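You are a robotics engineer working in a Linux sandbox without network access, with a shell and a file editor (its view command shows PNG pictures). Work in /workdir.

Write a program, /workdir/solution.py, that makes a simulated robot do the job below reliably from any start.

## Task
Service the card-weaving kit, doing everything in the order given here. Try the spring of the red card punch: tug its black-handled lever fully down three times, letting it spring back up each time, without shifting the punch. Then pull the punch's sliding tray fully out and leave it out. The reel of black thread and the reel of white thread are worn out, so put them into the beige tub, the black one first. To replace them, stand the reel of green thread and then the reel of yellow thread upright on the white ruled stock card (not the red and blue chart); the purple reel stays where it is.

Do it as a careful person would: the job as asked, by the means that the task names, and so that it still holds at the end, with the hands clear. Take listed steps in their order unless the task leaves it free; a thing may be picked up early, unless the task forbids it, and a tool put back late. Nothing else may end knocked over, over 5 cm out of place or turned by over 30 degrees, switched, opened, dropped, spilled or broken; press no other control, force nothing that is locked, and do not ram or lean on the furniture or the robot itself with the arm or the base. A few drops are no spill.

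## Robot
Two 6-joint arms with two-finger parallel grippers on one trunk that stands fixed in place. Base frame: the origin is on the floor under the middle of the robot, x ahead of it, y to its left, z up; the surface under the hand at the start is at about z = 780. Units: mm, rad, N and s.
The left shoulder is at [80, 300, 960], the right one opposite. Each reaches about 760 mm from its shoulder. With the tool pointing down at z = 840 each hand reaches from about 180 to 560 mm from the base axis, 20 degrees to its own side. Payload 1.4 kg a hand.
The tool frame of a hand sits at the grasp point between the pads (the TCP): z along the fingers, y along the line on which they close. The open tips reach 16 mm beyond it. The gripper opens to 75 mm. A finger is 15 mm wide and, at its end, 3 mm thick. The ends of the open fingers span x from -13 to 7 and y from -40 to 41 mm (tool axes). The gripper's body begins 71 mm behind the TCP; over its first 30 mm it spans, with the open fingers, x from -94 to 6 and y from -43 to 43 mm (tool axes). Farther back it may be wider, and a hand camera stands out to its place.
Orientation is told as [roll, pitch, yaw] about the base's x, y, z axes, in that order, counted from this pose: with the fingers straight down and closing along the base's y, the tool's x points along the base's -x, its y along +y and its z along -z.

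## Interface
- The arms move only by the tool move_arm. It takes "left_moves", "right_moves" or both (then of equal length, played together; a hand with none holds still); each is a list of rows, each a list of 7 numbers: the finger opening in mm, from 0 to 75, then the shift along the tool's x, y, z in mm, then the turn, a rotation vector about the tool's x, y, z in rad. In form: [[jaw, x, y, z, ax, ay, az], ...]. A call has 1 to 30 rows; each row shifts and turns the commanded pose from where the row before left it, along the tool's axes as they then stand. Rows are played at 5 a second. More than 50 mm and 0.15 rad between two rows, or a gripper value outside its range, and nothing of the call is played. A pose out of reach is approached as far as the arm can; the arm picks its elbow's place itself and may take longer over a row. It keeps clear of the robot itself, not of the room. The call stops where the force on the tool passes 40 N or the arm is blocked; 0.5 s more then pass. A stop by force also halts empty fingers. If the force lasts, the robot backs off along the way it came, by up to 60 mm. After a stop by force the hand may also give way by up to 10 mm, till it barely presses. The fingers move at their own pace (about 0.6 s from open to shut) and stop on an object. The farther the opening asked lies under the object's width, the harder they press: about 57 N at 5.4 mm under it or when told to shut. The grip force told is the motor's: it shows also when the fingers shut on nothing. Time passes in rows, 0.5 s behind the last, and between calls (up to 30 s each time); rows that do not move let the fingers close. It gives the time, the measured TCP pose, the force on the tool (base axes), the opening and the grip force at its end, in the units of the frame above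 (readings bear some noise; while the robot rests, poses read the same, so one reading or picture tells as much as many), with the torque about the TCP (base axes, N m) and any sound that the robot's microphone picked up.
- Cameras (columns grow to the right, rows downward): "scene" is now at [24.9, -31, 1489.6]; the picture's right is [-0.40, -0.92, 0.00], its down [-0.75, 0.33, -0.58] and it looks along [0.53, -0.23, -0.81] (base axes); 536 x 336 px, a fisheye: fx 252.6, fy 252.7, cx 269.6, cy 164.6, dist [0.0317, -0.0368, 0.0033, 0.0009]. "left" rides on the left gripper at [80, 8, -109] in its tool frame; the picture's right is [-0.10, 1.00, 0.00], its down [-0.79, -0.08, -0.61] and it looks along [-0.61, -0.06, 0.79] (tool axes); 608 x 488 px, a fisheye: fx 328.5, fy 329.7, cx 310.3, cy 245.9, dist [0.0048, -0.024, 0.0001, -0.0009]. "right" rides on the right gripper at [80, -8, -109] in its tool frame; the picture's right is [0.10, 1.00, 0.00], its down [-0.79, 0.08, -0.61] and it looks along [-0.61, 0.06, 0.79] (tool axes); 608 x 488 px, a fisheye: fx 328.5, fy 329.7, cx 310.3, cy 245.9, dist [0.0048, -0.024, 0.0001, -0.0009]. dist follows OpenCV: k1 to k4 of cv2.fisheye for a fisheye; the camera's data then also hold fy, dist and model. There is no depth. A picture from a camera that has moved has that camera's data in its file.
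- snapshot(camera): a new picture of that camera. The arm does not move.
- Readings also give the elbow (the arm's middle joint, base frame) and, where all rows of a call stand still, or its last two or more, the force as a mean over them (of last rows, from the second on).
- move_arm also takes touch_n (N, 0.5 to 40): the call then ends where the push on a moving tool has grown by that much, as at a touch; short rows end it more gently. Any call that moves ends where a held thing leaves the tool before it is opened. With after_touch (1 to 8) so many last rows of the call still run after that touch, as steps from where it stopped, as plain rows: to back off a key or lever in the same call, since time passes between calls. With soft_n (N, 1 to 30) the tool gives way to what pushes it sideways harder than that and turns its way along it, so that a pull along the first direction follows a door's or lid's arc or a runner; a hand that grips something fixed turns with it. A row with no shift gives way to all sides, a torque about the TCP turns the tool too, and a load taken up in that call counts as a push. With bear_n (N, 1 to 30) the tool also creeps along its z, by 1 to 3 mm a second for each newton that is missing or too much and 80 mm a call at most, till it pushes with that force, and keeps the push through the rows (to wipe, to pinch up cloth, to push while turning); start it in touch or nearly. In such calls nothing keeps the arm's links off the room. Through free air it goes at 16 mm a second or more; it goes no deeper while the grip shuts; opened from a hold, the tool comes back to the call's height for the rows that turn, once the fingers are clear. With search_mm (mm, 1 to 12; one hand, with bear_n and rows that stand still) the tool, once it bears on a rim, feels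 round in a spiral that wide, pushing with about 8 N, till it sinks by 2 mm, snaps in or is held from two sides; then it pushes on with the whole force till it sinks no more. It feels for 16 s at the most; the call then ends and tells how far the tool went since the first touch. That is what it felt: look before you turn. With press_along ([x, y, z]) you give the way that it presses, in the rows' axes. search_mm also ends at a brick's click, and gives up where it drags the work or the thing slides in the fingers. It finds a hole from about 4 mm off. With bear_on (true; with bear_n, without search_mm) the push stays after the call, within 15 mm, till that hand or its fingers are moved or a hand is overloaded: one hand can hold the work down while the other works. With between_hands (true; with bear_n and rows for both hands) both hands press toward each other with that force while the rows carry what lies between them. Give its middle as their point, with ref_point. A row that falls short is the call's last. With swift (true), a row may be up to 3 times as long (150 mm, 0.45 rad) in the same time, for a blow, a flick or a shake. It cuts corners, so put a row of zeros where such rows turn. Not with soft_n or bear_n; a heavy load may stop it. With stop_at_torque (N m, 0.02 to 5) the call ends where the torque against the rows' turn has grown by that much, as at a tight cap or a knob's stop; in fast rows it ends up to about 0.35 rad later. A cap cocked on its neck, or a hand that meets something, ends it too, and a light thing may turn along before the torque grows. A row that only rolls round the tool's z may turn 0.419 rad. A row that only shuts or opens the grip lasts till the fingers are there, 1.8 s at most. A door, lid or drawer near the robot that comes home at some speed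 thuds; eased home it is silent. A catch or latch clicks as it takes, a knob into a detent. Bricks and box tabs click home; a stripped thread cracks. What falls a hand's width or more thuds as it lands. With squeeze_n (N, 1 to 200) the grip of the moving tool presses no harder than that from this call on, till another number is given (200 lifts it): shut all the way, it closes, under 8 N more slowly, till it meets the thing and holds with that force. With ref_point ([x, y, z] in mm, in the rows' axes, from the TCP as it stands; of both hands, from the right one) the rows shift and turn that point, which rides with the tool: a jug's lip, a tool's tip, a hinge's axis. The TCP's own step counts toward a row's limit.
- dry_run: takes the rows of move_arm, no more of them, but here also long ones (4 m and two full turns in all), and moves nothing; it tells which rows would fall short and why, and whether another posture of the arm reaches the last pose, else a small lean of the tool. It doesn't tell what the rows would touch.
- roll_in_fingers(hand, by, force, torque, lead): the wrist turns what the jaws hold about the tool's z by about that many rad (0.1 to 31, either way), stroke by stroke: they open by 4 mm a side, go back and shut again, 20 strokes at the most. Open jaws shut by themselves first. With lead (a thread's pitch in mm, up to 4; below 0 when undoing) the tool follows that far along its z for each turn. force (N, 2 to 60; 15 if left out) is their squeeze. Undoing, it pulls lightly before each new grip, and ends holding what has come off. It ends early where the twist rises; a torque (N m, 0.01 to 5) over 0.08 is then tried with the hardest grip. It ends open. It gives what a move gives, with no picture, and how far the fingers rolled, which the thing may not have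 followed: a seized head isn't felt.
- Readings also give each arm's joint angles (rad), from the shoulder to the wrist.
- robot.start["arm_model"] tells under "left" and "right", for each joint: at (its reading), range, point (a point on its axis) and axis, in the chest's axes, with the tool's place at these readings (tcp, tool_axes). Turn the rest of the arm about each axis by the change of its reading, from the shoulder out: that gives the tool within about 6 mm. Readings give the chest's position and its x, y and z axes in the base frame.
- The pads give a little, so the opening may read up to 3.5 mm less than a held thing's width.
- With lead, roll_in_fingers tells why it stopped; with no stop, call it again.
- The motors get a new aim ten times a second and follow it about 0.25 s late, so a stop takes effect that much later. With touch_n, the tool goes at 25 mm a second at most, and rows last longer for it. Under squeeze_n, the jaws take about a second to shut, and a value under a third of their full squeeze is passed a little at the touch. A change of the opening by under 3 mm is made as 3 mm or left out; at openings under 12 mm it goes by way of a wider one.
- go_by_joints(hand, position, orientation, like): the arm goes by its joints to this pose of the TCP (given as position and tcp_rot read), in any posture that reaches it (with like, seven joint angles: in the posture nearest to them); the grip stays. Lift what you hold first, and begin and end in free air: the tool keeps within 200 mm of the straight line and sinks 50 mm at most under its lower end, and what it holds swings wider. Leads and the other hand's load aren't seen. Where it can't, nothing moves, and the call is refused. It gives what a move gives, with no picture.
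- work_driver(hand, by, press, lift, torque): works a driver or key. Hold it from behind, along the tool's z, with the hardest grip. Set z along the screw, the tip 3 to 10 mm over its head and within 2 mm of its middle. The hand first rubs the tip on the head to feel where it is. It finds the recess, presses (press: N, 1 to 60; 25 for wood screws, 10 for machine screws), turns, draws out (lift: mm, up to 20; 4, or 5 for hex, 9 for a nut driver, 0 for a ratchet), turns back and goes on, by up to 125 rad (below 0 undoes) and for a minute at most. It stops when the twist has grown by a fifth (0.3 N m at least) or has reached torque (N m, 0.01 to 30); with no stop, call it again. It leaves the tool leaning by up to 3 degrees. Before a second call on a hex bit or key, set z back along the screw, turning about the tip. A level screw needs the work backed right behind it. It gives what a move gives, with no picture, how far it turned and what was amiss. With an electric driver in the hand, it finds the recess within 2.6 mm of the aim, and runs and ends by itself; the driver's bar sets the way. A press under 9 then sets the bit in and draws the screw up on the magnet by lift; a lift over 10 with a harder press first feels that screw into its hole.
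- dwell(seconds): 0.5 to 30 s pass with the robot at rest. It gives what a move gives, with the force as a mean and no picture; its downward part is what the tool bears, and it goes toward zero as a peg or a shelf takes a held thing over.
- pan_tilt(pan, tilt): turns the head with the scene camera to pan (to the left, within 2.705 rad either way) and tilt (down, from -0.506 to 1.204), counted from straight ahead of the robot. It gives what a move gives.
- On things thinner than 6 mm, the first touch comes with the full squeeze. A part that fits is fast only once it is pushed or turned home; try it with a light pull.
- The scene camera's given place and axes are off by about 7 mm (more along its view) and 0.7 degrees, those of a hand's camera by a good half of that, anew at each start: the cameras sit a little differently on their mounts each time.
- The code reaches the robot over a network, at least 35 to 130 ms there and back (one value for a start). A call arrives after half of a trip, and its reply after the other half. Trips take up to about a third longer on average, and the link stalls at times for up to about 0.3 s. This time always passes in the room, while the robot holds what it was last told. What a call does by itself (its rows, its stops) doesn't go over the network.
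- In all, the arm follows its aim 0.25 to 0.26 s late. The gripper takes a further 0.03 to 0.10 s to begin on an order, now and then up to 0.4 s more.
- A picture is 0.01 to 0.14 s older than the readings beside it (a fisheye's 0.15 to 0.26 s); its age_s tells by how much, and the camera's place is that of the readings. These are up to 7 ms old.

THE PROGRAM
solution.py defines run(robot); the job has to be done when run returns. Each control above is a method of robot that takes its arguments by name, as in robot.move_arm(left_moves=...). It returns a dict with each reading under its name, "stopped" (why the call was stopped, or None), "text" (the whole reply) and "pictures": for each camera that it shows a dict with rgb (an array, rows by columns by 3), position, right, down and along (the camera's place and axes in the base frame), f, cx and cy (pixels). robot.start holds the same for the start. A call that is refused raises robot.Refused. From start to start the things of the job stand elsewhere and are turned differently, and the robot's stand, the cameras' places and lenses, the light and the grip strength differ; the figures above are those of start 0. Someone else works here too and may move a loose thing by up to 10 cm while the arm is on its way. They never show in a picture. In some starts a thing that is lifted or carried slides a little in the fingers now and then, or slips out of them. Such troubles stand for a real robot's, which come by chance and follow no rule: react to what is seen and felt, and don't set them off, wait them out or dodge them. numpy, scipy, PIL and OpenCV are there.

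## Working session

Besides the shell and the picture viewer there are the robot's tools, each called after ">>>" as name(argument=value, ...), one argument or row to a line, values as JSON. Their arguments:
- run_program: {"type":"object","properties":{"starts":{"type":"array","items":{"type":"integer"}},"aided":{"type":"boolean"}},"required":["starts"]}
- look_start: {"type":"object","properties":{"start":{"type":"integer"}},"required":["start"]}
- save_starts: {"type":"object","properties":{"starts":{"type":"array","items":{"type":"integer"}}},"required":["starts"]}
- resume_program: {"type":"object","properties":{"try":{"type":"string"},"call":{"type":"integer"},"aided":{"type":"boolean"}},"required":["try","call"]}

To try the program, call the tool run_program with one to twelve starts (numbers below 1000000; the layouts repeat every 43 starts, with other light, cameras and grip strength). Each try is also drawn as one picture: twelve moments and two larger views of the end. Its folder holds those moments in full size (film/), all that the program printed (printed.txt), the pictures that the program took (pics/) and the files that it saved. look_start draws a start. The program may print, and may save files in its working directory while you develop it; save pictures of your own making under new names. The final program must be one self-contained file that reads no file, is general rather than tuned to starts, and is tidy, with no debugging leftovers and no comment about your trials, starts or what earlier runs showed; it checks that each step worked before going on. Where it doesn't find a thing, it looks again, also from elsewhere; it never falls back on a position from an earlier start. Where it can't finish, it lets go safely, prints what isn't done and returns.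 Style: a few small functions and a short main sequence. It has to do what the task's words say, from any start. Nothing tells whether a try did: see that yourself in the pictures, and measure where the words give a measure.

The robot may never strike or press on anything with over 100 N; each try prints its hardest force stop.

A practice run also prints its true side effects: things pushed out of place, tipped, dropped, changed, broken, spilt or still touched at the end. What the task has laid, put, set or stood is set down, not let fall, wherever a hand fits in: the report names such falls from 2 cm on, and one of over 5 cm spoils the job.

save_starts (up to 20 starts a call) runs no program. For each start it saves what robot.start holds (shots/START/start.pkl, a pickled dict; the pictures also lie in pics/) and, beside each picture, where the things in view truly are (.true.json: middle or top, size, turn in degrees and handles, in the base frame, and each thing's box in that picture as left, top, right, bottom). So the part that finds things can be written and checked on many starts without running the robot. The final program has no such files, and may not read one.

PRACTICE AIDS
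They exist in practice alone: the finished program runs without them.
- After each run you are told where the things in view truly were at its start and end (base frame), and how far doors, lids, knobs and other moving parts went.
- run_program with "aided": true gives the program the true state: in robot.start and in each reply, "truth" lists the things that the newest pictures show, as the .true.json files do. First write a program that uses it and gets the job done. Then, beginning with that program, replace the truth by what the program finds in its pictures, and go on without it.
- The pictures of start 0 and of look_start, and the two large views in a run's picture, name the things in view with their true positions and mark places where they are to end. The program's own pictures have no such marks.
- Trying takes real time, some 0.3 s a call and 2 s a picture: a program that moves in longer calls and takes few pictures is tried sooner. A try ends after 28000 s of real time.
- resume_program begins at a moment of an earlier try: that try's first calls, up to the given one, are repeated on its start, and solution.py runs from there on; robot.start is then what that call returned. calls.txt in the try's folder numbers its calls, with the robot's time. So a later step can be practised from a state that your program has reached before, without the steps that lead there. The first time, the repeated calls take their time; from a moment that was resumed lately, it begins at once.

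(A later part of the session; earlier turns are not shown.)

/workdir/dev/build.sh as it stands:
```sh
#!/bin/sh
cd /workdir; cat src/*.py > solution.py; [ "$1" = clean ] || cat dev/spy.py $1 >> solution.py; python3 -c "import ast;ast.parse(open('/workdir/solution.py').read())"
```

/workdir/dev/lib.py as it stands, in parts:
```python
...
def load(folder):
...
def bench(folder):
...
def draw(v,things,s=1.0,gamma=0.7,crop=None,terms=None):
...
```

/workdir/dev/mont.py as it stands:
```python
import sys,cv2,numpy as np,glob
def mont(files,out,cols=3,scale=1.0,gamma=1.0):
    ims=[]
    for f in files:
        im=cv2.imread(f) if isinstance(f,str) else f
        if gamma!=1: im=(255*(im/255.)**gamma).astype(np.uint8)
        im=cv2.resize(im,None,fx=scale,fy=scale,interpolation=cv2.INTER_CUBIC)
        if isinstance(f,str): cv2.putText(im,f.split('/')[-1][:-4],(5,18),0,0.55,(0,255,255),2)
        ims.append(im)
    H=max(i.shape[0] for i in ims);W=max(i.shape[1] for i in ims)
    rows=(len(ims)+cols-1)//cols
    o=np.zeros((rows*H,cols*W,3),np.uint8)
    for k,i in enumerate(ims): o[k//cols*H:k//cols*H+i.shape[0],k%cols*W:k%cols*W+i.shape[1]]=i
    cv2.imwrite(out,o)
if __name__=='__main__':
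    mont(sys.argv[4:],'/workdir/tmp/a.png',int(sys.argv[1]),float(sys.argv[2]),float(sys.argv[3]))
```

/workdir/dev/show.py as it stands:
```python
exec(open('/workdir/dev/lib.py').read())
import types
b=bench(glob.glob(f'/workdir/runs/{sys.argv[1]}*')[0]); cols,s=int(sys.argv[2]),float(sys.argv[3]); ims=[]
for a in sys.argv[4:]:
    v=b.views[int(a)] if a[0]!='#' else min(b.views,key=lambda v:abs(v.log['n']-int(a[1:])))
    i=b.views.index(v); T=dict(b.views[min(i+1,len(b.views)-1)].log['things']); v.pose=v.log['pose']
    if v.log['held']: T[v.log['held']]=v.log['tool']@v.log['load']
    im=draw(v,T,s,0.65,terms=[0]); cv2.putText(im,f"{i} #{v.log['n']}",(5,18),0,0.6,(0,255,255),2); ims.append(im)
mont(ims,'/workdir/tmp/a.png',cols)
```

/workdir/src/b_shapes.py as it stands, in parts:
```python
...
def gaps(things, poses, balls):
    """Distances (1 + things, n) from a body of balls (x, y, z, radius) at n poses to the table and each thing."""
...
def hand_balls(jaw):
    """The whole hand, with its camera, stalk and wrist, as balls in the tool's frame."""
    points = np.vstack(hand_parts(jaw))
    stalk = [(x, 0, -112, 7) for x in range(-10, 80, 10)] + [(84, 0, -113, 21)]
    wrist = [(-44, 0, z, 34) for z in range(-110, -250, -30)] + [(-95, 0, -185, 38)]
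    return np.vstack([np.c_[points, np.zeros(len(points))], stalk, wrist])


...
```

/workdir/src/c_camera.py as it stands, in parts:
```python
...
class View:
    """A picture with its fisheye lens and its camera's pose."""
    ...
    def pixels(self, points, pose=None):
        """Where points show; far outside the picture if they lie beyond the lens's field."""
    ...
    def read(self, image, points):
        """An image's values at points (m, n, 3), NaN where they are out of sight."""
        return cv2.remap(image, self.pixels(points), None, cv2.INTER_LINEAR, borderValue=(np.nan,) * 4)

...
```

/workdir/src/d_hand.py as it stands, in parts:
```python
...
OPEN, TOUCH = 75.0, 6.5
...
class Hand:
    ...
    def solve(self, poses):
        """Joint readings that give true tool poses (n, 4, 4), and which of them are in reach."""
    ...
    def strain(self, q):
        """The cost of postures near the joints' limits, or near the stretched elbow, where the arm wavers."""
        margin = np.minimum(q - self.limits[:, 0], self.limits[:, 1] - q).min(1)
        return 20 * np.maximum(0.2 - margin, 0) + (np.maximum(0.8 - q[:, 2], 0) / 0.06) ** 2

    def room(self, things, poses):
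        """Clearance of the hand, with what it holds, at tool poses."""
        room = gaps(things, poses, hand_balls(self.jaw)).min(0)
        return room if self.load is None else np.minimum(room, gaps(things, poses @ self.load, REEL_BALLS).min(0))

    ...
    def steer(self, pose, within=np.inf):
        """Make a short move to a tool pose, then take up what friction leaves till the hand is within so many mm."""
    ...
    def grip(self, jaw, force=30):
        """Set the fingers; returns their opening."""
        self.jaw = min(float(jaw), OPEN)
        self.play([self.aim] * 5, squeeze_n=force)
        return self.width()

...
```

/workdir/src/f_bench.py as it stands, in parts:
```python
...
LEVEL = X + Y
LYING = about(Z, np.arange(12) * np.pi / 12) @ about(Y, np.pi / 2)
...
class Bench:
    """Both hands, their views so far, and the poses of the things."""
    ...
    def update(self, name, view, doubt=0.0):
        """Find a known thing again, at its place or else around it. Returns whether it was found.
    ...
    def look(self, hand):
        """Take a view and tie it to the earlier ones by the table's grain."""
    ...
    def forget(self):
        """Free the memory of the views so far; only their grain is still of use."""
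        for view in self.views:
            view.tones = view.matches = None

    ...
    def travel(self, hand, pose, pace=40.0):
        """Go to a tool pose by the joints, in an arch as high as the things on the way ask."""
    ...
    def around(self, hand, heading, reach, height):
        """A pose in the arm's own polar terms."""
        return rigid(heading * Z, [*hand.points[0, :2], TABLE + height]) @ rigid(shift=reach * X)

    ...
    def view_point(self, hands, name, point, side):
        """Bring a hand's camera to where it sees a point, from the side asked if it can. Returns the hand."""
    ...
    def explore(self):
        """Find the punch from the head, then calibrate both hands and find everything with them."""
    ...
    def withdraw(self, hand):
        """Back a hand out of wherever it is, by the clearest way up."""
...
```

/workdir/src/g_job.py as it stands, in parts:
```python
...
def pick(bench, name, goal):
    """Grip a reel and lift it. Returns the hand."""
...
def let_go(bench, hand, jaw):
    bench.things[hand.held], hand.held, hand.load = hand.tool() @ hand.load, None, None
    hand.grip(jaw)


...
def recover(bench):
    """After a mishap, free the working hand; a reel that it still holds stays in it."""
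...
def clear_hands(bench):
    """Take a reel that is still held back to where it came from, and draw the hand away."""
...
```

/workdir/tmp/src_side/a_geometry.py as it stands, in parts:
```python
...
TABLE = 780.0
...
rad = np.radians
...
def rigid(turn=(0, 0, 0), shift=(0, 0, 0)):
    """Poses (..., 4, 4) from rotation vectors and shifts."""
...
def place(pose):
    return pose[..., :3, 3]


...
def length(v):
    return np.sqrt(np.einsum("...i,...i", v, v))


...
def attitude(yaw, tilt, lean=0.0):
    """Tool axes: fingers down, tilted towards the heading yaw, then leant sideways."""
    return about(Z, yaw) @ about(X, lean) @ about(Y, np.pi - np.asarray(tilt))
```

```bash
cd /workdir && for s in 52 53; do echo "=== $s"; awk '/DROP white/{p=1} p' runs/050_start$s/log.txt | grep -v "survey\|hunt>view_point>travel\|   view \|steer " | cut -c1-170 | head -70; done
```

```text
=== 52
== DROP white
#330 598s move_reel>put>approach>steer>_drop r n5 [ 574.6 -395.8  957.1] y17 t20 l-16 F[ 3.1 -0.5 -1.2] w26.4 g16.1 in hand [-5.1  4.3  2.5] tilt 9/10 foot 912
#331 601s move_reel>put>approach>steer>_drop>_drop r n14 [ 574.1 -397.   971. ] y17 t63 l-16 F[ 6.4 -0.5  0.3] w26.4 g15.8 in hand [-2.7  5.7  6.4] tilt 49/47 foot 932
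#332 602s move_reel>put>approach>steer>_drop r n3 [ 574.  -397.2  971. ] y16 t63 l-16 F[ 3.6 -0.9  0. ] w44.6 g0.0 |heard: thud MOVED waste tub [-4.  2.  0.] in hand [130
#333 606s move_reel>put>approach>steer>_drop r n4 [ 574.  -397.2  971. ] y16 t63 l-16 F[ 3.1 -0.1 -0.2] w0.0 g1.1 in hand [130.   41.   92.3] tilt 90/47 foot 778
#335 610s recover>let_go>grip>_drop r n5 [ 573.6 -397.1  970.2] y17 t62 l-16 F[ 3.1  0.7 -0.2] w46.2 g0.0
#336 612s recover>withdraw>steer>_drop r n6 [ 571.  -395.5  990.9] y16 t63 l-16 F[-0.6  0.2 -2.7] w46.2 g0.1
#337 614s recover>withdraw>steer>_drop r n7 [ 570.  -394.8 1018.6] y16 t63 l-16 F[ 1.   0.  -2.6] w46.2 g0.0
#338 616s recover>withdraw>steer>_drop r n6 [ 566.7 -394.4 1044.7] y16 t62 l-16 F[-0.5 -0.1 -3. ] w46.2 g0.1
#339 618s recover>withdraw>steer>_drop r n6 [ 565.  -390.8 1065.1] y16 t62 l-16 F[-1.1 -0.1 -3.4] w46.2 g0.0
#340 620s recover>withdraw>steer>_drop r n7 [ 563.9 -390.3 1091.2] y16 t63 l-16 F[ 3.5 -1.2  0.1] w46.2 g0.0
#341 623s move_reel>arrived>inspect>view_point>travel>_drop r n10 [ 491.8 -317.5  965.7] y-28 t36 l0 F[-2.9 -0.5 -1.5] w46.2 g0.1
#343 picture 63 right move_reel>arrived>inspect>refresh>look>view
   fit dish v1 n1 [ 596.7 -170.9  780. ] yaw0 up1.00 s0.71 moved [-0.4 -0.6  0. ] 0.1s
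   fit tub v1 n1 [ 606.7 -380.3  780. ] yaw0 up1.00 s0.57 moved [-3.2  2.9  0. ] 0.1s
   fit tub v1 n702 [ 606.6 -380.3  780. ] yaw0 up1.00 s0.57 moved [-3.3  3.   0. ] 0.1s
   fit known black v1 n346 [ 631.7 -370.2  805.5] yaw16 up1.00 s0.29 moved [16.9  6.4  0. ] 0.1s
   fit known black v1 n4152 [ 618.3 -346.2  798. ] yaw160 up0.00 s0.27 moved [ 3.4 30.4 -7.5] 0.0s
   fit known white v1 n314 [ 568.4 -367.3  805.5] yaw3 up1.00 s0.38 moved [-20.7  27.8   0. ] 0.0s
   fit known white v1 n3768 [ 574.3 -393.6  798. ] yaw24 up0.00 s0.36 moved [-14.8   1.5  -7.5] 0.0s
   fit purple v1 n1 [ 480.1 -470.1  801.5] yaw0 up1.00 s0.75 moved [-0.  -2.1  0. ] 0.1s
   fit known white v1 n314 [ 568.4 -367.3  805.5] yaw3 up1.00 s0.38 moved [-20.7  27.8   0. ] 0.0s
   fit known white v1 n3768 [ 574.3 -393.6  798. ] yaw24 up0.00 s0.36 moved [-14.8   1.5  -7.5] 0.0s
#344 630s move_reel>arrived>peer>travel>_drop r n18 [ 633.7 -307.6  956. ] y81 t-0 l-26 F[-14.7  -1.4  -4. ] w46.2 g0.0
#346 picture 64 right move_reel>arrived>peer>look>view
   fit known white v1 n314 [ 604.7 -415.9  805.5] yaw-12 up1.00 s0.46 moved [ 15.7 -20.8   0. ] 0.1s
   fit known white v1 n3768 [ 580.5 -406.   798. ] yaw84 up0.00 s0.31 moved [ -8.6 -10.8  -7.5] 0.0s
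   peer white False
#347 637s move_reel>arrived>inspect>view_point>travel>_drop r n18 [ 530.7 -364.4  964.1] y-23 t20 l-0 F[ 3.6 -0.3  0.4] w46.2 g0.0
#349 picture 65 right move_reel>arrived>inspect>refresh>look>view
   fit dish v1 n1 [ 597.6 -170.6  780. ] yaw0 up1.00 s0.72 moved [ 0.5 -0.2  0. ] 0.1s
   fit tub v1 n1 [ 606.4 -382.3  780. ] yaw0 up1.00 s0.57 moved [-0.3 -2.   0. ] 0.1s
   fit known white v1 n1 [ 586.8 -386.8  805.5] yaw0 up1.00 s0.42 moved [-2.2  8.4  0. ] 0.1s
   fit white v1 n4000 [ 691.9 -316.1  801.5] yaw0 up1.00 s0.54 moved [102.8  79.   -4. ] 0.2s
   fit purple v1 n1 [ 479.6 -471.3  801.5] yaw0 up1.00 s0.75 moved [-0.5 -1.2  0. ] 0.0s
#350 642s move_reel>arrived>inspect>view_point>travel>_drop r n10 [ 457.9 -441.6  984.7] y39 t35 l-0 F[ 4.4 -2.1  2.9] w46.2 g0.1
#352 picture 66 right move_reel>arrived>inspect>refresh>look>view
   fit known white v1 n1 [ 589.1 -395.1  805.5] yaw0 up1.00 s0.25 moved [0. 0. 0.] 0.1s
   fit white v1 n4000 [ 585.2 -428.4  805.5] yaw0 up1.00 s0.43 moved [ -3.8 -33.3   0. ] 0.2s
   fit yellow v1 n1 [ 394.8 -278.4  801.5] yaw0 up1.00 s0.72 moved [0.7 2.  0. ] 0.0s
   fit purple v1 n1 [ 480.  -471.2  801.5] yaw0 up1.00 s0.82 moved [-0.  -1.1  0. ] 0.0s
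   fit white v2 n4000 [ 692.1 -315.8  801.5] yaw0 up1.00 s0.52 moved [103.   79.3  -4. ] 0.1s
   fit white v2 n48000 [ 702.5 -325.4  794. ] yaw111 up0.00 s0.55 moved [113.4  69.7 -11.5] 0.2s
   fit white v2 n1 [ 701.5 -323.8  796.4] yaw-138 up-0.03 s0.55 moved [112.4  71.4  -9.1] 0.0s
#353 648s move_reel>arrived>inspect>view_point>travel>_drop r n13 [ 544.1 -345.5  972.4] y-45 t21 l1 F[ 2.4 -0.3  1.4] w46.2 g0.1
#355 picture 67 right move_reel>arrived>inspect>refresh>look>view
   fit tub v1 n1 [ 604.1 -383.   780. ] yaw0 up1.00 s0.59 moved [-2.7 -2.6  0. ] 0.1s
   fit known white v1 n1 [ 589.6 -400.7  805.5] yaw0 up1.00 s0.41 moved [ 0.5 -5.6  0. ] 0.1s
   fit white v1 n4000 [ 695.3 -336.7  801.5] yaw0 up1.00 s0.54 moved [106.3  58.5  -4. ] 0.2s
   fit purple v1 n1 [ 480.8 -469.7  801.5] yaw0 up1.00 s0.72 moved [0.7 0.4 0. ] 0.0s
   fit white v3 n4000 [ 684.7 -324.9  801.5] yaw0 up1.00 s0.48 moved [95.6 70.3 -4. ] 0.1s
   fit white v3 n48000 [ 696.6 -348.9  794. ] yaw95 up0.00 s0.58 moved [107.5  46.3 -11.5] 0.3s
   fit white v3 n1 [ 691.5 -347.3  793.2] yaw118 up0.22 s0.59 moved [102.5  47.9 -12.3] 0.1s
#358 picture 68 right move_reel>arrived>inspect>hunt>look>view
#361 picture 69 right move_reel>arrived>inspect>hunt>look>view
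   fit white v4 n49592 [ 697.4 -307.   801.5] yaw0 up1.00 s0.51 moved [108.3  88.1  -4. ] 0.4s
   fit white v4 n595104 [400.5 -80.2 794. ] yaw164 up0.00 s0.62 moved [-188.5  315.   -11.5] 1.6s
   fit white v4 n1 [398.  -85.  792.6] yaw-176 up0.10 s0.65 moved [-191.   310.2  -12.9] 0.1s
   plan_pick ['white', 'tub'] right [385.1 -79.5 854.3] y-64 t0 l0 .. [390.2 -80.5 802.3] y-64 t0 l0 .. [390.2 -80.5 802.3] y-64 t0 l0 0.9s
#362 668s move_reel>pick>approach>travel>_drop r n13 [390.3 -79.4 854.4] y-64 t1 l-0 F[ 5.3  3.9 -0.2] w46.2 g0.1
#363 670s move_reel>pick>approach>grip>_drop r n5 [389.3 -77.8 854.4] y-64 t1 l-0 F[ 4.8  2.9 -0.8] w46.2 g0.1
#364 671s move_reel>pick>approach>steer>_drop r n5 [384.8 -80.7 854.3] y-64 t-0 l-0 F[ 4.5  2.6 -0.2] w46.2 g0.0
#366 picture 70 right move_reel>pick>approach>refresh>look>view
   fit known punch v1 n1 [639.5  60.8 780. ] yaw-1 up1.00 s0.83 moved [-0.9  3.2  0. ] 0.1s
   fit card v1 n1 [ 413.6 -104.   780. ] yaw94 up1.00 s0.92 moved [0.1 1.  0. ] 0.0s
   fit known white v1 n1 [395.5 -84.7 792.6] yaw178 up0.10 s0.71 moved [-2.5  0.3  0. ] 0.1s
   fit green v1 n1 [440.  101.7 801.5] yaw0 up1.00 s0.85 moved [0.4 0.6 0. ] 0.2s
   fit yellow v1 n1 [ 394.9 -278.8  801.5] yaw0 up1.00 s0.79 moved [0.8 1.6 0. ] 0.0s
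#367 676s move_reel>pick>follow>steer>_drop r n7 [386.5 -78.6 843.1] y-70 t0 l1 F[1.6 1.7 0.9] w46.2 g0.2
#368 678s move_reel>pick>follow>steer>_drop r n5 [384.5 -78.9 838.5] y-70 t0 l1 F[-2.4 -1.7  1.4] w46.2 g0.2
=== 53
== DROP white
#333 587s move_reel>put>approach>travel>_drop r n4 [ 642.  -319.8  954.4] y-22 t39 l4 F[2.4 0.7 0.6] w26.4 g16.0 in hand [-4.2  6.2  4.5] tilt 24/22 foot 909
#334 591s move_reel>put>approach>travel>_drop>_drop r n15 [ 642.8 -315.8  957. ] y9 t49 l36 F[ 2.   0.1 -0.5] w26.4 g16.7 in hand [-4.8  4.4  3.8] tilt 56/55 foot 919
#335 592s move_reel>put>approach>travel>_drop r n3 [ 642.7 -315.2  957.8] y9 t49 l36 F[ 5.1 -1.3  0.4] w44.2 g0.1 in hand [ 75.6 -91.8  75.9] tilt 0/55 foot 784
#336 596s move_reel>put>approach>travel>_drop r n4 [ 642.7 -315.6  959.6] y10 t50 l36 F[ 6.6 -2.  -0.3] w0.0 g3.9 in hand [ 77.5 -92.8  76.3] tilt 0/55 foot 784
#338 600s recover>let_go>grip>_drop r n5 [ 642.3 -315.6  958.8] y9 t50 l36 F[ 6.7 -0.9  1. ] w45.8 g0.1
#339 602s recover>withdraw>steer>_drop r n7 [ 640.8 -315.   982.8] y10 t52 l36 F[ 7.2 -1.5  0.4] w45.8 g0.1
#340 604s recover>withdraw>steer>_drop r n7 [ 637.9 -314.1 1006.8] y9 t54 l36 F[ 3.1 -2.   0.1] w45.8 g0.1
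#341 606s recover>withdraw>steer>_drop r n7 [ 635.9 -314.5 1030.6] y9 t56 l36 F[ 4.3 -0.9  0.2] w45.8 g0.0
#342 608s recover>withdraw>steer>_drop r n7 [ 633.2 -312.4 1052.6] y9 t59 l36 F[ 1.7 -0.6 -2.2] w45.8 g0.0
#343 610s recover>withdraw>steer>_drop r n7 [ 630.9 -308.2 1076.3] y9 t61 l36 F[-0.2 -0.8 -2.4] w45.8 g0.0
#344 612s move_reel>arrived>inspect>view_point>travel>_drop r n10 [ 542.2 -330.2  979.1] y3 t25 l0 F[-10.9   0.3  -4. ] w45.8 g0.1
#346 picture 65 right move_reel>arrived>inspect>refresh>look>view
   fit card v1 n1 [ 490.2 -189.8  780. ] yaw55 up1.00 s0.82 moved [0.6 0.3 0. ] 0.0s
   fit dish v1 n1 [ 640.9 -172.1  780. ] yaw0 up1.00 s0.71 moved [-2.8 -0.5  0. ] 0.1s
   fit tub v1 n1 [ 651.  -329.5  780. ] yaw0 up1.00 s0.73 moved [ 1.2 -1.   0. ] 0.1s
   fit known black v1 n350 [ 651.5 -331.3  805.5] yaw-29 up1.00 s0.42 moved [-29.1  20.3   7.5] 0.1s
   fit known black v1 n4200 [ 679.3 -301.6  798. ] yaw68 up0.00 s0.41 moved [-1.2 50.   0. ] 0.0s
   fit known white v1 n420 [ 658.1 -315.7  805.5] yaw-11 up1.00 s0.65 moved [ 4.  -9.5  0. ] 0.0s
   fit known white v1 n5040 [ 686.4 -330.   798. ] yaw134 up0.00 s0.51 moved [ 32.3 -23.8  -7.5] 0.1s
   fit green v1 n1 [555.9 -68.2 801.5] yaw0 up1.00 s0.69 moved [ 1.2 -0.   0. ] 0.1s
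   fit purple v1 n1 [ 531.4 -471.4  801.5] yaw0 up1.00 s0.79 moved [-1.2  0.1  0. ] 0.0s
   fit known white v1 n420 [ 658.1 -315.7  805.5] yaw-11 up1.00 s0.65 moved [0. 0. 0.] 0.0s
   fit known white v1 n5040 [ 686.4 -330.   798. ] yaw134 up0.00 s0.51 moved [ 28.3 -14.3  -7.5] 0.0s
== state 346
#347 618s move_reel>arrived>inspect>view_point>travel>_drop r n7 [ 451.  -198.   941.2] y-5 t10 l0 F[6.3 1.1 1.8] w45.8 g0.1
#349 picture 66 right move_reel>arrived>inspect>refresh>look>view
   fit card v1 n1 [ 488.3 -190.   780. ] yaw54 up1.00 s0.90 moved [-1.2  0.1  0. ] 0.0s
   fit dish v1 n1 [ 640.1 -172.2  780. ] yaw0 up1.00 s0.66 moved [-3.7 -0.6  0. ] 0.1s
   fit tub v1 n1 [ 646.6 -326.8  780. ] yaw0 up1.00 s0.63 moved [-4.4  2.6  0. ] 0.1s
   fit green v1 n1 [554.9 -66.6 801.5] yaw0 up1.00 s0.73 moved [0.1 1.6 0. ] 0.1s
   fit yellow v1 n1 [ 445.3 -311.8  801.5] yaw0 up1.00 s0.76 moved [0.5 0.6 0. ] 0.0s
   fit purple v1 n1 [ 531.1 -470.8  801.5] yaw0 up1.00 s0.68 moved [-1.4  0.8  0. ] 0.0s
#350 622s move_reel>arrived>inspect>view_point>travel>_drop r n6 [ 498.3 -104.4  961.6] y5 t20 l-0 F[6.4 2.3 3. ] w45.8 g0.0
#352 picture 67 right move_reel>arrived>inspect>refresh>look>view
   fit card v1 n1 [ 488.2 -189.7  780. ] yaw54 up1.00 s0.86 moved [-0.1  0.3  0. ] 0.0s
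   fit dish v1 n1 [ 639.6 -170.9  780. ] yaw0 up1.00 s0.77 moved [-0.4  1.3  0. ] 0.1s
   fit tub v1 n1 [ 646.  -324.6  780. ] yaw0 up1.00 s0.66 moved [-5.   4.8  0. ] 0.1s
   fit known green v1 n1 [554.5 -66.4 801.5] yaw0 up1.00 s0.79 moved [-0.3  1.8  0. ] 0.1s
   plan_pick ['green', 'card'] right [544.5 -68.6 864.8] y4 t25 l0 .. [549.6 -69.2 812.8] y5 t25 l0 .. [549.6 -69.2 812.8] y5 t25 l0 0.6s
#353 627s move_reel>pick>approach>travel>_drop r n5 [545.9 -70.7 874.3] y5 t25 l-0 F[-3.9 -2.3  1.4] w45.8 g0.1
#354 629s move_reel>pick>approach>grip>_drop r n5 [546.  -70.7 872.3] y5 t25 l-0 F[-2.3 -1.4  0.8] w45.8 g0.0
#355 630s move_reel>pick>approach>steer>_drop r n5 [544.5 -68.9 863.3] y5 t25 l-0 F[-5.4 -3.2 -0.7] w45.8 g0.1
#357 picture 68 right move_reel>pick>approach>refresh>look>view
   fit known punch v1 n1 [683.8  59.9 780. ] yaw-1 up1.00 s0.81 moved [-0.9  2.7  0. ] 0.1s
   fit dish v1 n1 [ 640.3 -172.4  780. ] yaw0 up1.00 s0.74 moved [ 0.3 -0.2  0. ] 0.1s
   fit known green v1 n1 [555.6 -67.  801.5] yaw0 up1.00 s0.85 moved [ 1.1 -0.6  0. ] 0.1s
#358 634s move_reel>pick>follow>steer>_drop r n6 [545.2 -68.7 846.8] y5 t25 l-0 F[-1.9 -1.5  1.4] w45.8 g0.0
#359 636s move_reel>pick>follow>steer>_drop r n6 [550.1 -67.3 833.7] y5 t25 l0 F[-0.6 -0.6  2.3] w45.8 g0.0
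#360 638s move_reel>pick>follow>steer>_drop r n5 [547.7 -69.7 826.3] y5 t25 l0 F[-3.3 -1.1  1. ] w45.8 g0.1
#361 639s move_reel>pick>follow>steer>_drop r n5 [548.3 -69.5 828.8] y5 t25 l0 F[-7.4 -3.  -0.4] w45.8 g0.0
#362 641s move_reel>pick>follow>steer>_drop r n6 [553.3 -69.  818.2] y5 t25 l0 F[0.  0.7 2.1] w45.8 g0.2
#363 643s move_reel>pick>follow>steer>_drop r n5 [549.2 -70.9 808.3] y5 t25 l0 F[0.7 1.  0.8] w45.8 g0.1
#364 644s move_reel>pick>follow>steer>_drop r n5 [549.6 -70.7 809. ] y5 t25 l0 F[-1.6  0.   0.8] w45.8 g0.0
#365 646s move_reel>pick>follow>steer>_drop r n5 [549.  -70.5 808.9] y5 t25 l0 F[-1.  -0.5 -1.2] w45.8 g0.2
#366 647s move_reel>pick>follow>steer>_drop r n5 [552.  -69.1 814.6] y5 t25 l-0 F[-0.5 -0.6 -0.4] w45.8 g0.0
#367 649s move_reel>pick>follow>steer>_drop r n5 [550.5 -70.9 811.8] y5 t25 l0 F[ 4.9  1.6 -0.2] w45.8 g0.1
#368 652s move_reel>pick>grip>_drop r n5 [549.9 -71.8 810. ] y5 t25 l-0 F[ 2.   0.6 -0.1] w26.0 g16.4
#369 654s move_reel>pick>steer>_drop r n6 [549.  -70.6 823.8] y5 t24 l-0 F[ 6.1  1.6 -1.7] w26.0 g17.0 in hand [0.1 0.  0.3] tilt 1/0 foot 793
#370 656s move_reel>pick>steer>_drop r n6 [547.5 -71.  846.9] y5 t25 l-0 F[ 0.1 -0.8 -2.4] w26.0 g16.9 in hand [-0.7  1.   0.8] tilt 0/0 foot 816
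#371 658s move_reel>pick>steer>_drop r n6 [545.  -68.4 863.7] y5 t25 l0 F[ 0.7 -0.2 -2.6] w26.0 g16.6 in hand [0.2 0.7 1.3] tilt 0/0 foot 833
#373 picture 69 right move_reel>pick>look>view
   plan_put ['card'] right [ 453.5 -214.   862. ] y-2 t25 l-0 .. [ 463.3 -215.3  810. ] y-2 t25 l-0 .. [ 463.3 -215.3  810. ] y-2 t25 l-0 0.3s
== DROP green
#374 662s move_reel>put>approach>travel>_drop r n6 [ 497.4 -163.8  866.7] y0 t24 l0 F[ 4.1  1.7 -0.8] w25.5 g16.1 in hand [-0.2  3.1 -3. ] tilt 2/1 foot 839
#375 666s move_reel>put>approach>travel>_drop>_drop r n14 [ 495.4 -160.3  871.7] y0 t66 l0 F[ 4.   0.6 -0.5] w25.5 g16.0 in hand [-1.  -0.6 -2.6] tilt 43/41 foot 845
#376 667s move_reel>put>approach>travel>_drop r n3 [ 495.6 -160.9  871.7] y0 t66 l0 F[ 1.8  0.8 -1.5] w43.6 g0.2 in hand [76.6 -0.6 12.8] tilt 90/41 foot 778
#377 671s move_reel>put>approach>travel>_drop r n4 [ 496.  -161.1  874. ] y0 t66 l0 F[ 1.  -0.3 -2. ] w0.0 g20.3 in hand [79.2 -0.5 12.7] tilt 90/42 foot 778
#379 675s recover>let_go>grip>_drop r n5 [ 496.3 -161.   874.4] y0 t66 l0 F[ 1.4  0.5 -1. ] w46.0 g0.2
#380 676s recover>withdraw>steer>_drop r n5 [ 495.  -161.4  882.9] y0 t67 l0 F[ 1.2 -0.2 -2.3] w46.0 g0.0
```

```bash
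cd /workdir && python3 dev/show.py 050_start52 3 0.8 '#343' '#346' '#349' '#352' '#355' '#366' && python3 - <<'E'
import pickle
d=pickle.load(open('/workdir/runs/050_start52/bench.pkl','rb'))
for n in (333,343,346,349,355):
    print(n,[(t['centre'],t.get('tilt')) for t in d['truths'][n] if t['name']=='thread spool'])
print(d['truths'][355][-1])
E
```

```text
333 [([626.0, -367.0, 798.0], 90), ([608.0, -400.0, 798.0], 90), ([431.0, 98.0, 801.0], 0), ([392.0, -280.0, 801.0], 0), ([480.0, -470.0, 801.0], 0)]
343 [([626.0, -367.0, 798.0], 90), ([608.0, -400.0, 798.0], 90), ([431.0, 98.0, 801.0], 0), ([392.0, -280.0, 801.0], 0), ([480.0, -470.0, 801.0], 0)]
346 [([626.0, -367.0, 798.0], 90), ([608.0, -400.0, 798.0], 90), ([431.0, 98.0, 801.0], 0), ([392.0, -280.0, 801.0], 0), ([480.0, -470.0, 801.0], 0)]
349 [([626.0, -367.0, 798.0], 90), ([608.0, -400.0, 798.0], 90), ([431.0, 98.0, 801.0], 0), ([392.0, -280.0, 801.0], 0), ([480.0, -470.0, 801.0], 0)]
355 [([626.0, -367.0, 798.0], 90), ([608.0, -400.0, 798.0], 90), ([431.0, 98.0, 801.0], 0), ([392.0, -280.0, 801.0], 0), ([480.0, -470.0, 801.0], 0)]
{'name': 'weaving card', 'centre': [849.0, -328.0, 788.0], 'size': [58.0, 61.0, 1.0], 'yaw': -83.0, 'tilt': 0, 'foot_top_z': [787.0, 788.0]}
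```

View /workdir/tmp/a.png

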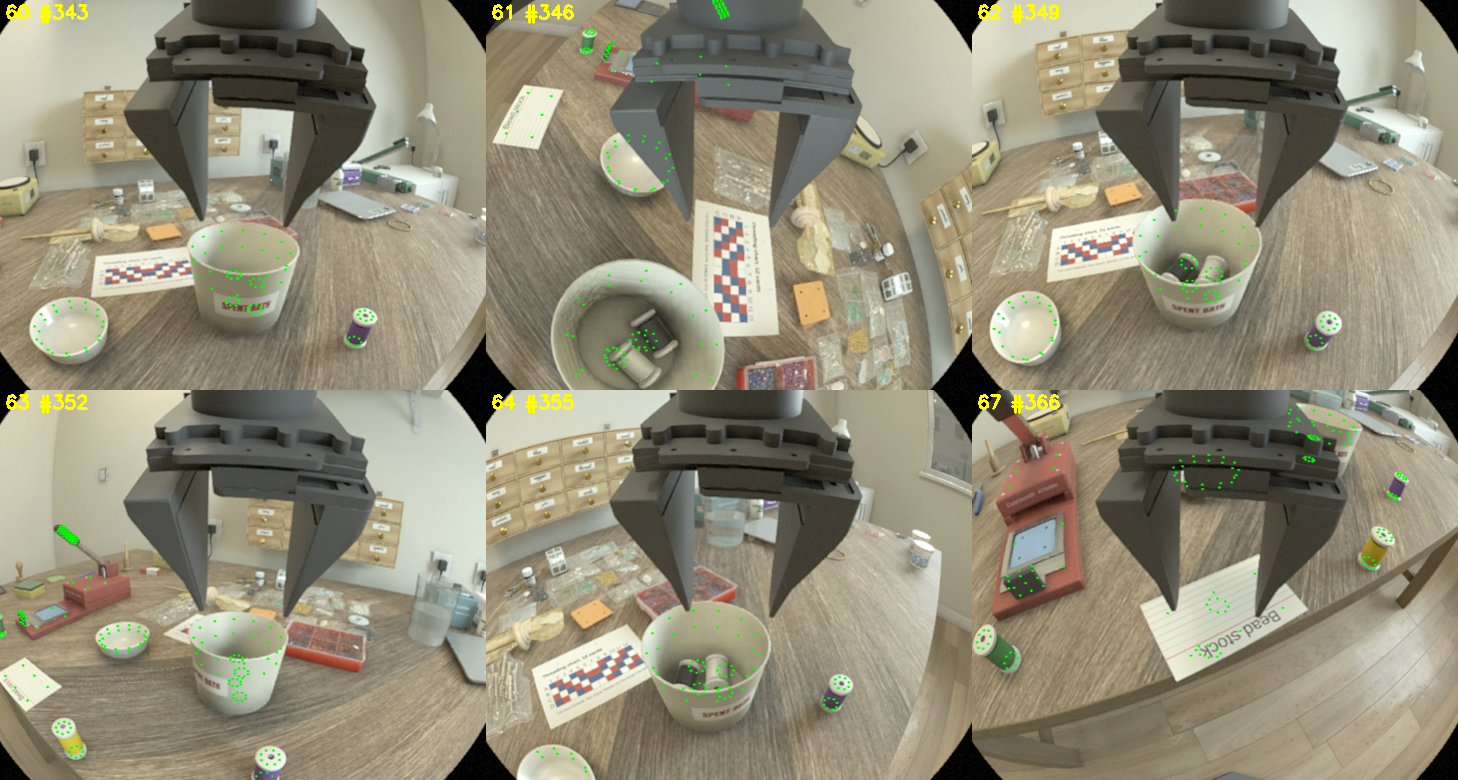

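```bash
cd /workdir && cat > dev/lying.py <<'E'
# collect views that show lying reels -> tmp/lying.pkl
exec(open('/workdir/dev/lib.py').read())
import gc
out=[]
for f in sorted(glob.glob('/workdir/runs/04[5-9]*')+glob.glob('/workdir/runs/05*')):
    if not os.path.exists(f+'/bench.pkl'): continue
    d=pickle.load(open(f+'/bench.pkl','rb')); T=d['truths'] or {}
    k=0
    for i,x in enumerate(d['views']):
        if 'log' not in x: continue
        n=x['log']['n']; tr=T.get(n)
        if not tr: continue
        ly=[t for t in tr if t['name']=='thread spool' and t.get('tilt',0)>60 and t['centre'][2]<805]
        if ly: k+=1
    print(f,len(d['views']),k, [ (t['centre'],t['yaw']) for t in T[max(T)] if t['name']=='thread spool' and t.get('tilt',0)>60] if T else '')
E
python3 dev/lying.py
```

```text
/workdir/runs/047_start44 51 0 []
/workdir/runs/047_start46 52 0 []
/workdir/runs/047_start50 51 0 []
/workdir/runs/048_start43 52 0 []
/workdir/runs/048_start45 51 0 []
/workdir/runs/048_start48 52 24 [([660.0, -332.0, 798.0], 66.0)]
/workdir/runs/048_start49 51 0 []
/workdir/runs/048_start51 53 0 []
/workdir/runs/049_start52 186 158 [([621.0, -364.0, 798.0], 139.0)]
/workdir/runs/049_start53 144 116 [([630.0, -352.0, 798.0], 58.0)]
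/workdir/runs/049_start54 56 0 []
/workdir/runs/049_start56 57 0 []
/workdir/runs/049_start57 144 116 [([600.0, -314.0, 798.0], -54.0)]
/workdir/runs/050_start52 77 50 [([626.0, -367.0, 798.0], -143.0), ([608.0, -400.0, 798.0], -133.0)]
/workdir/runs/050_start53 100 72 [([644.0, -350.0, 798.0], -152.0), ([477.0, -187.0, 795.0], 107.0)]
/workdir/runs/050_start57 90 62 [([580.0, -326.0, 798.0], -3.0), ([602.0, -357.0, 798.0], -31.0), ([399.0, -86.0, 794.0], -57.0)]
/workdir/runs/050_start58 143 116 [([747.0, -155.0, 794.0], 17.0)]
/workdir/runs/050_start59 166 138 [([571.0, -300.0, 798.0], -7.0), ([494.0, -230.0, 794.0], 99.0)]
```

```bash
cd /workdir && cat > dev/lycrop.py <<'E'
exec(open('/workdir/dev/lib.py').read())
ims=[]
for run,c in (('050_start52',(608,-400,798)),('050_start53',(477,-187,795)),('050_start57',(399,-86,794)),('050_start58',(747,-155,794)),('050_start59',(494,-230,794))):
    d=pickle.load(open(f'/workdir/runs/{run}/bench.pkl','rb')); T=d['truths']; row=[]
    for i,x in enumerate(d['views']):
        tr=T.get(x['log']['n'],())
        if any(t['name']=='thread spool' and t['tilt']>60 and length(np.subtract(t['centre'],c))<8 for t in tr):
            v=View.__new__(View); v.__dict__.update(x); v.rgb=cv2.imdecode(x['rgb'],1); v.pose=x['log']['pose']
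            u=v.pixels(np.array([c],float))[0]; free=cv2.imdecode(x['free'],0)
            if 20<u[0]<588 and 20<u[1]<468 and free[int(u[1]),int(u[0])]:
                dist=length(place(v.pose)-c)
                im=draw(v,{},2.2,0.8,crop=(c,50)); cv2.putText(im,f"{i} d{dist:.0f}",(5,18),0,0.6,(0,255,255),2); row.append((i,im))
    row=[row[int(k)][1] for k in np.linspace(0,min(len(row)-1,14),7)]
    ims+=row
mont(ims,'/workdir/tmp/a.png',7)
E
python3 dev/lycrop.py
```

```text
(no output)
```

View /workdir/tmp/a.png

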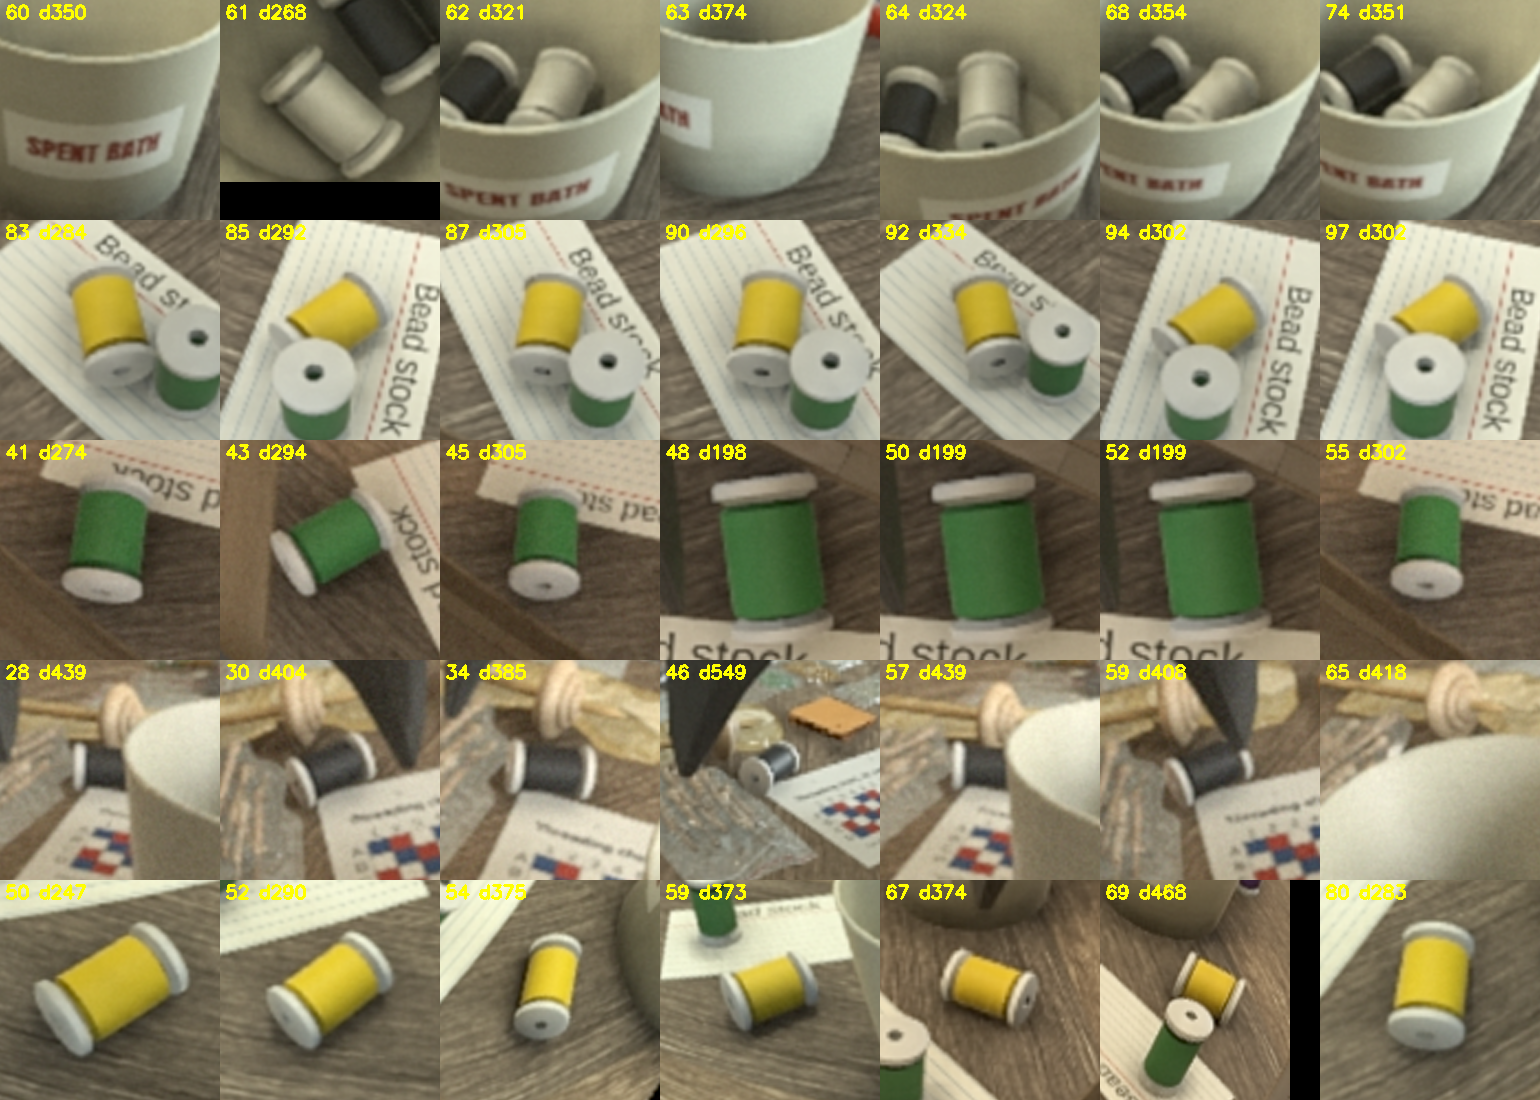

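```bash
cd /workdir && cat > tmp/lay.py <<'E'
def _run(robot):
    b=Bench(robot); b.explore(); dice=np.random.default_rng(int(abs(_S['start']['right_position'][0]*1000)))
    laid=[]
    for name in ('white','black','green','yellow'):
        b.forget()
        try:
            h=pick(b,name,'card')
        except Failed as e:
            print(e); recover(b); continue
        card=place(b.things['card'])
        for _ in range(3000):
            spot=card+np.r_[dice.uniform(-20,160),dice.uniform(-200,200),0]*(0.2 if name==('white','green')[int(dice.random()<0.0)] and int(abs(_S['start']['right_position'][0]*10))%2 else 1)
            pose=rigid(shift=spot+Z*62)@attitude(h.heading(spot)+dice.uniform(-1,1),rad(dice.uniform(66,75)))
            q,ok=h.solve(pose[None])
            if ok[0] and h.strain(q)[0]<3 and gaps(b.things,pose[None],hand_balls(46))[1:].min()>25 and h.room(b.things,pose[None])[0]>8 and all(length(spot-s)>60 for s in laid): break
        else:
            print('no spot'); clear_hands(b); continue
        b.travel(h,pose,25); h.steer(pose,5); let_go(b,h,50); laid.append(place(b.things[name])*LEVEL+TABLE*Z); b.things[name]=rigid(shift=laid[-1]+14*Z)@LYING[0]
        b.withdraw(h); h.grip(OPEN)
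    b.forget()
    for spot in laid:
        for side in (0,0.8,-0.8):
            with contextlib.suppress(Failed):
                b.look(b.view_point(b.hands,'none',spot+15*Z,side))
        with contextlib.suppress(Failed):
            h=b.working; pose=rigid(shift=spot+Z*95)@attitude(h.heading(spot),0.3)
            if h.solve(pose[None])[1][0] and h.room(b.things,pose[None])[0]>15: b.travel(h,pose); b.look(h)
    h=b.hands[0]
    for heading in rad(np.array([45, 20, -5, -30])):
        for reach in (420, 600):
            with contextlib.suppress(Failed):
                b.view_point([h], 'none', place(b.around(h, heading, reach, 40)), 0)
            b.look(h)
E
dev/build.sh tmp/lay.py
```

```text
(no output)
```

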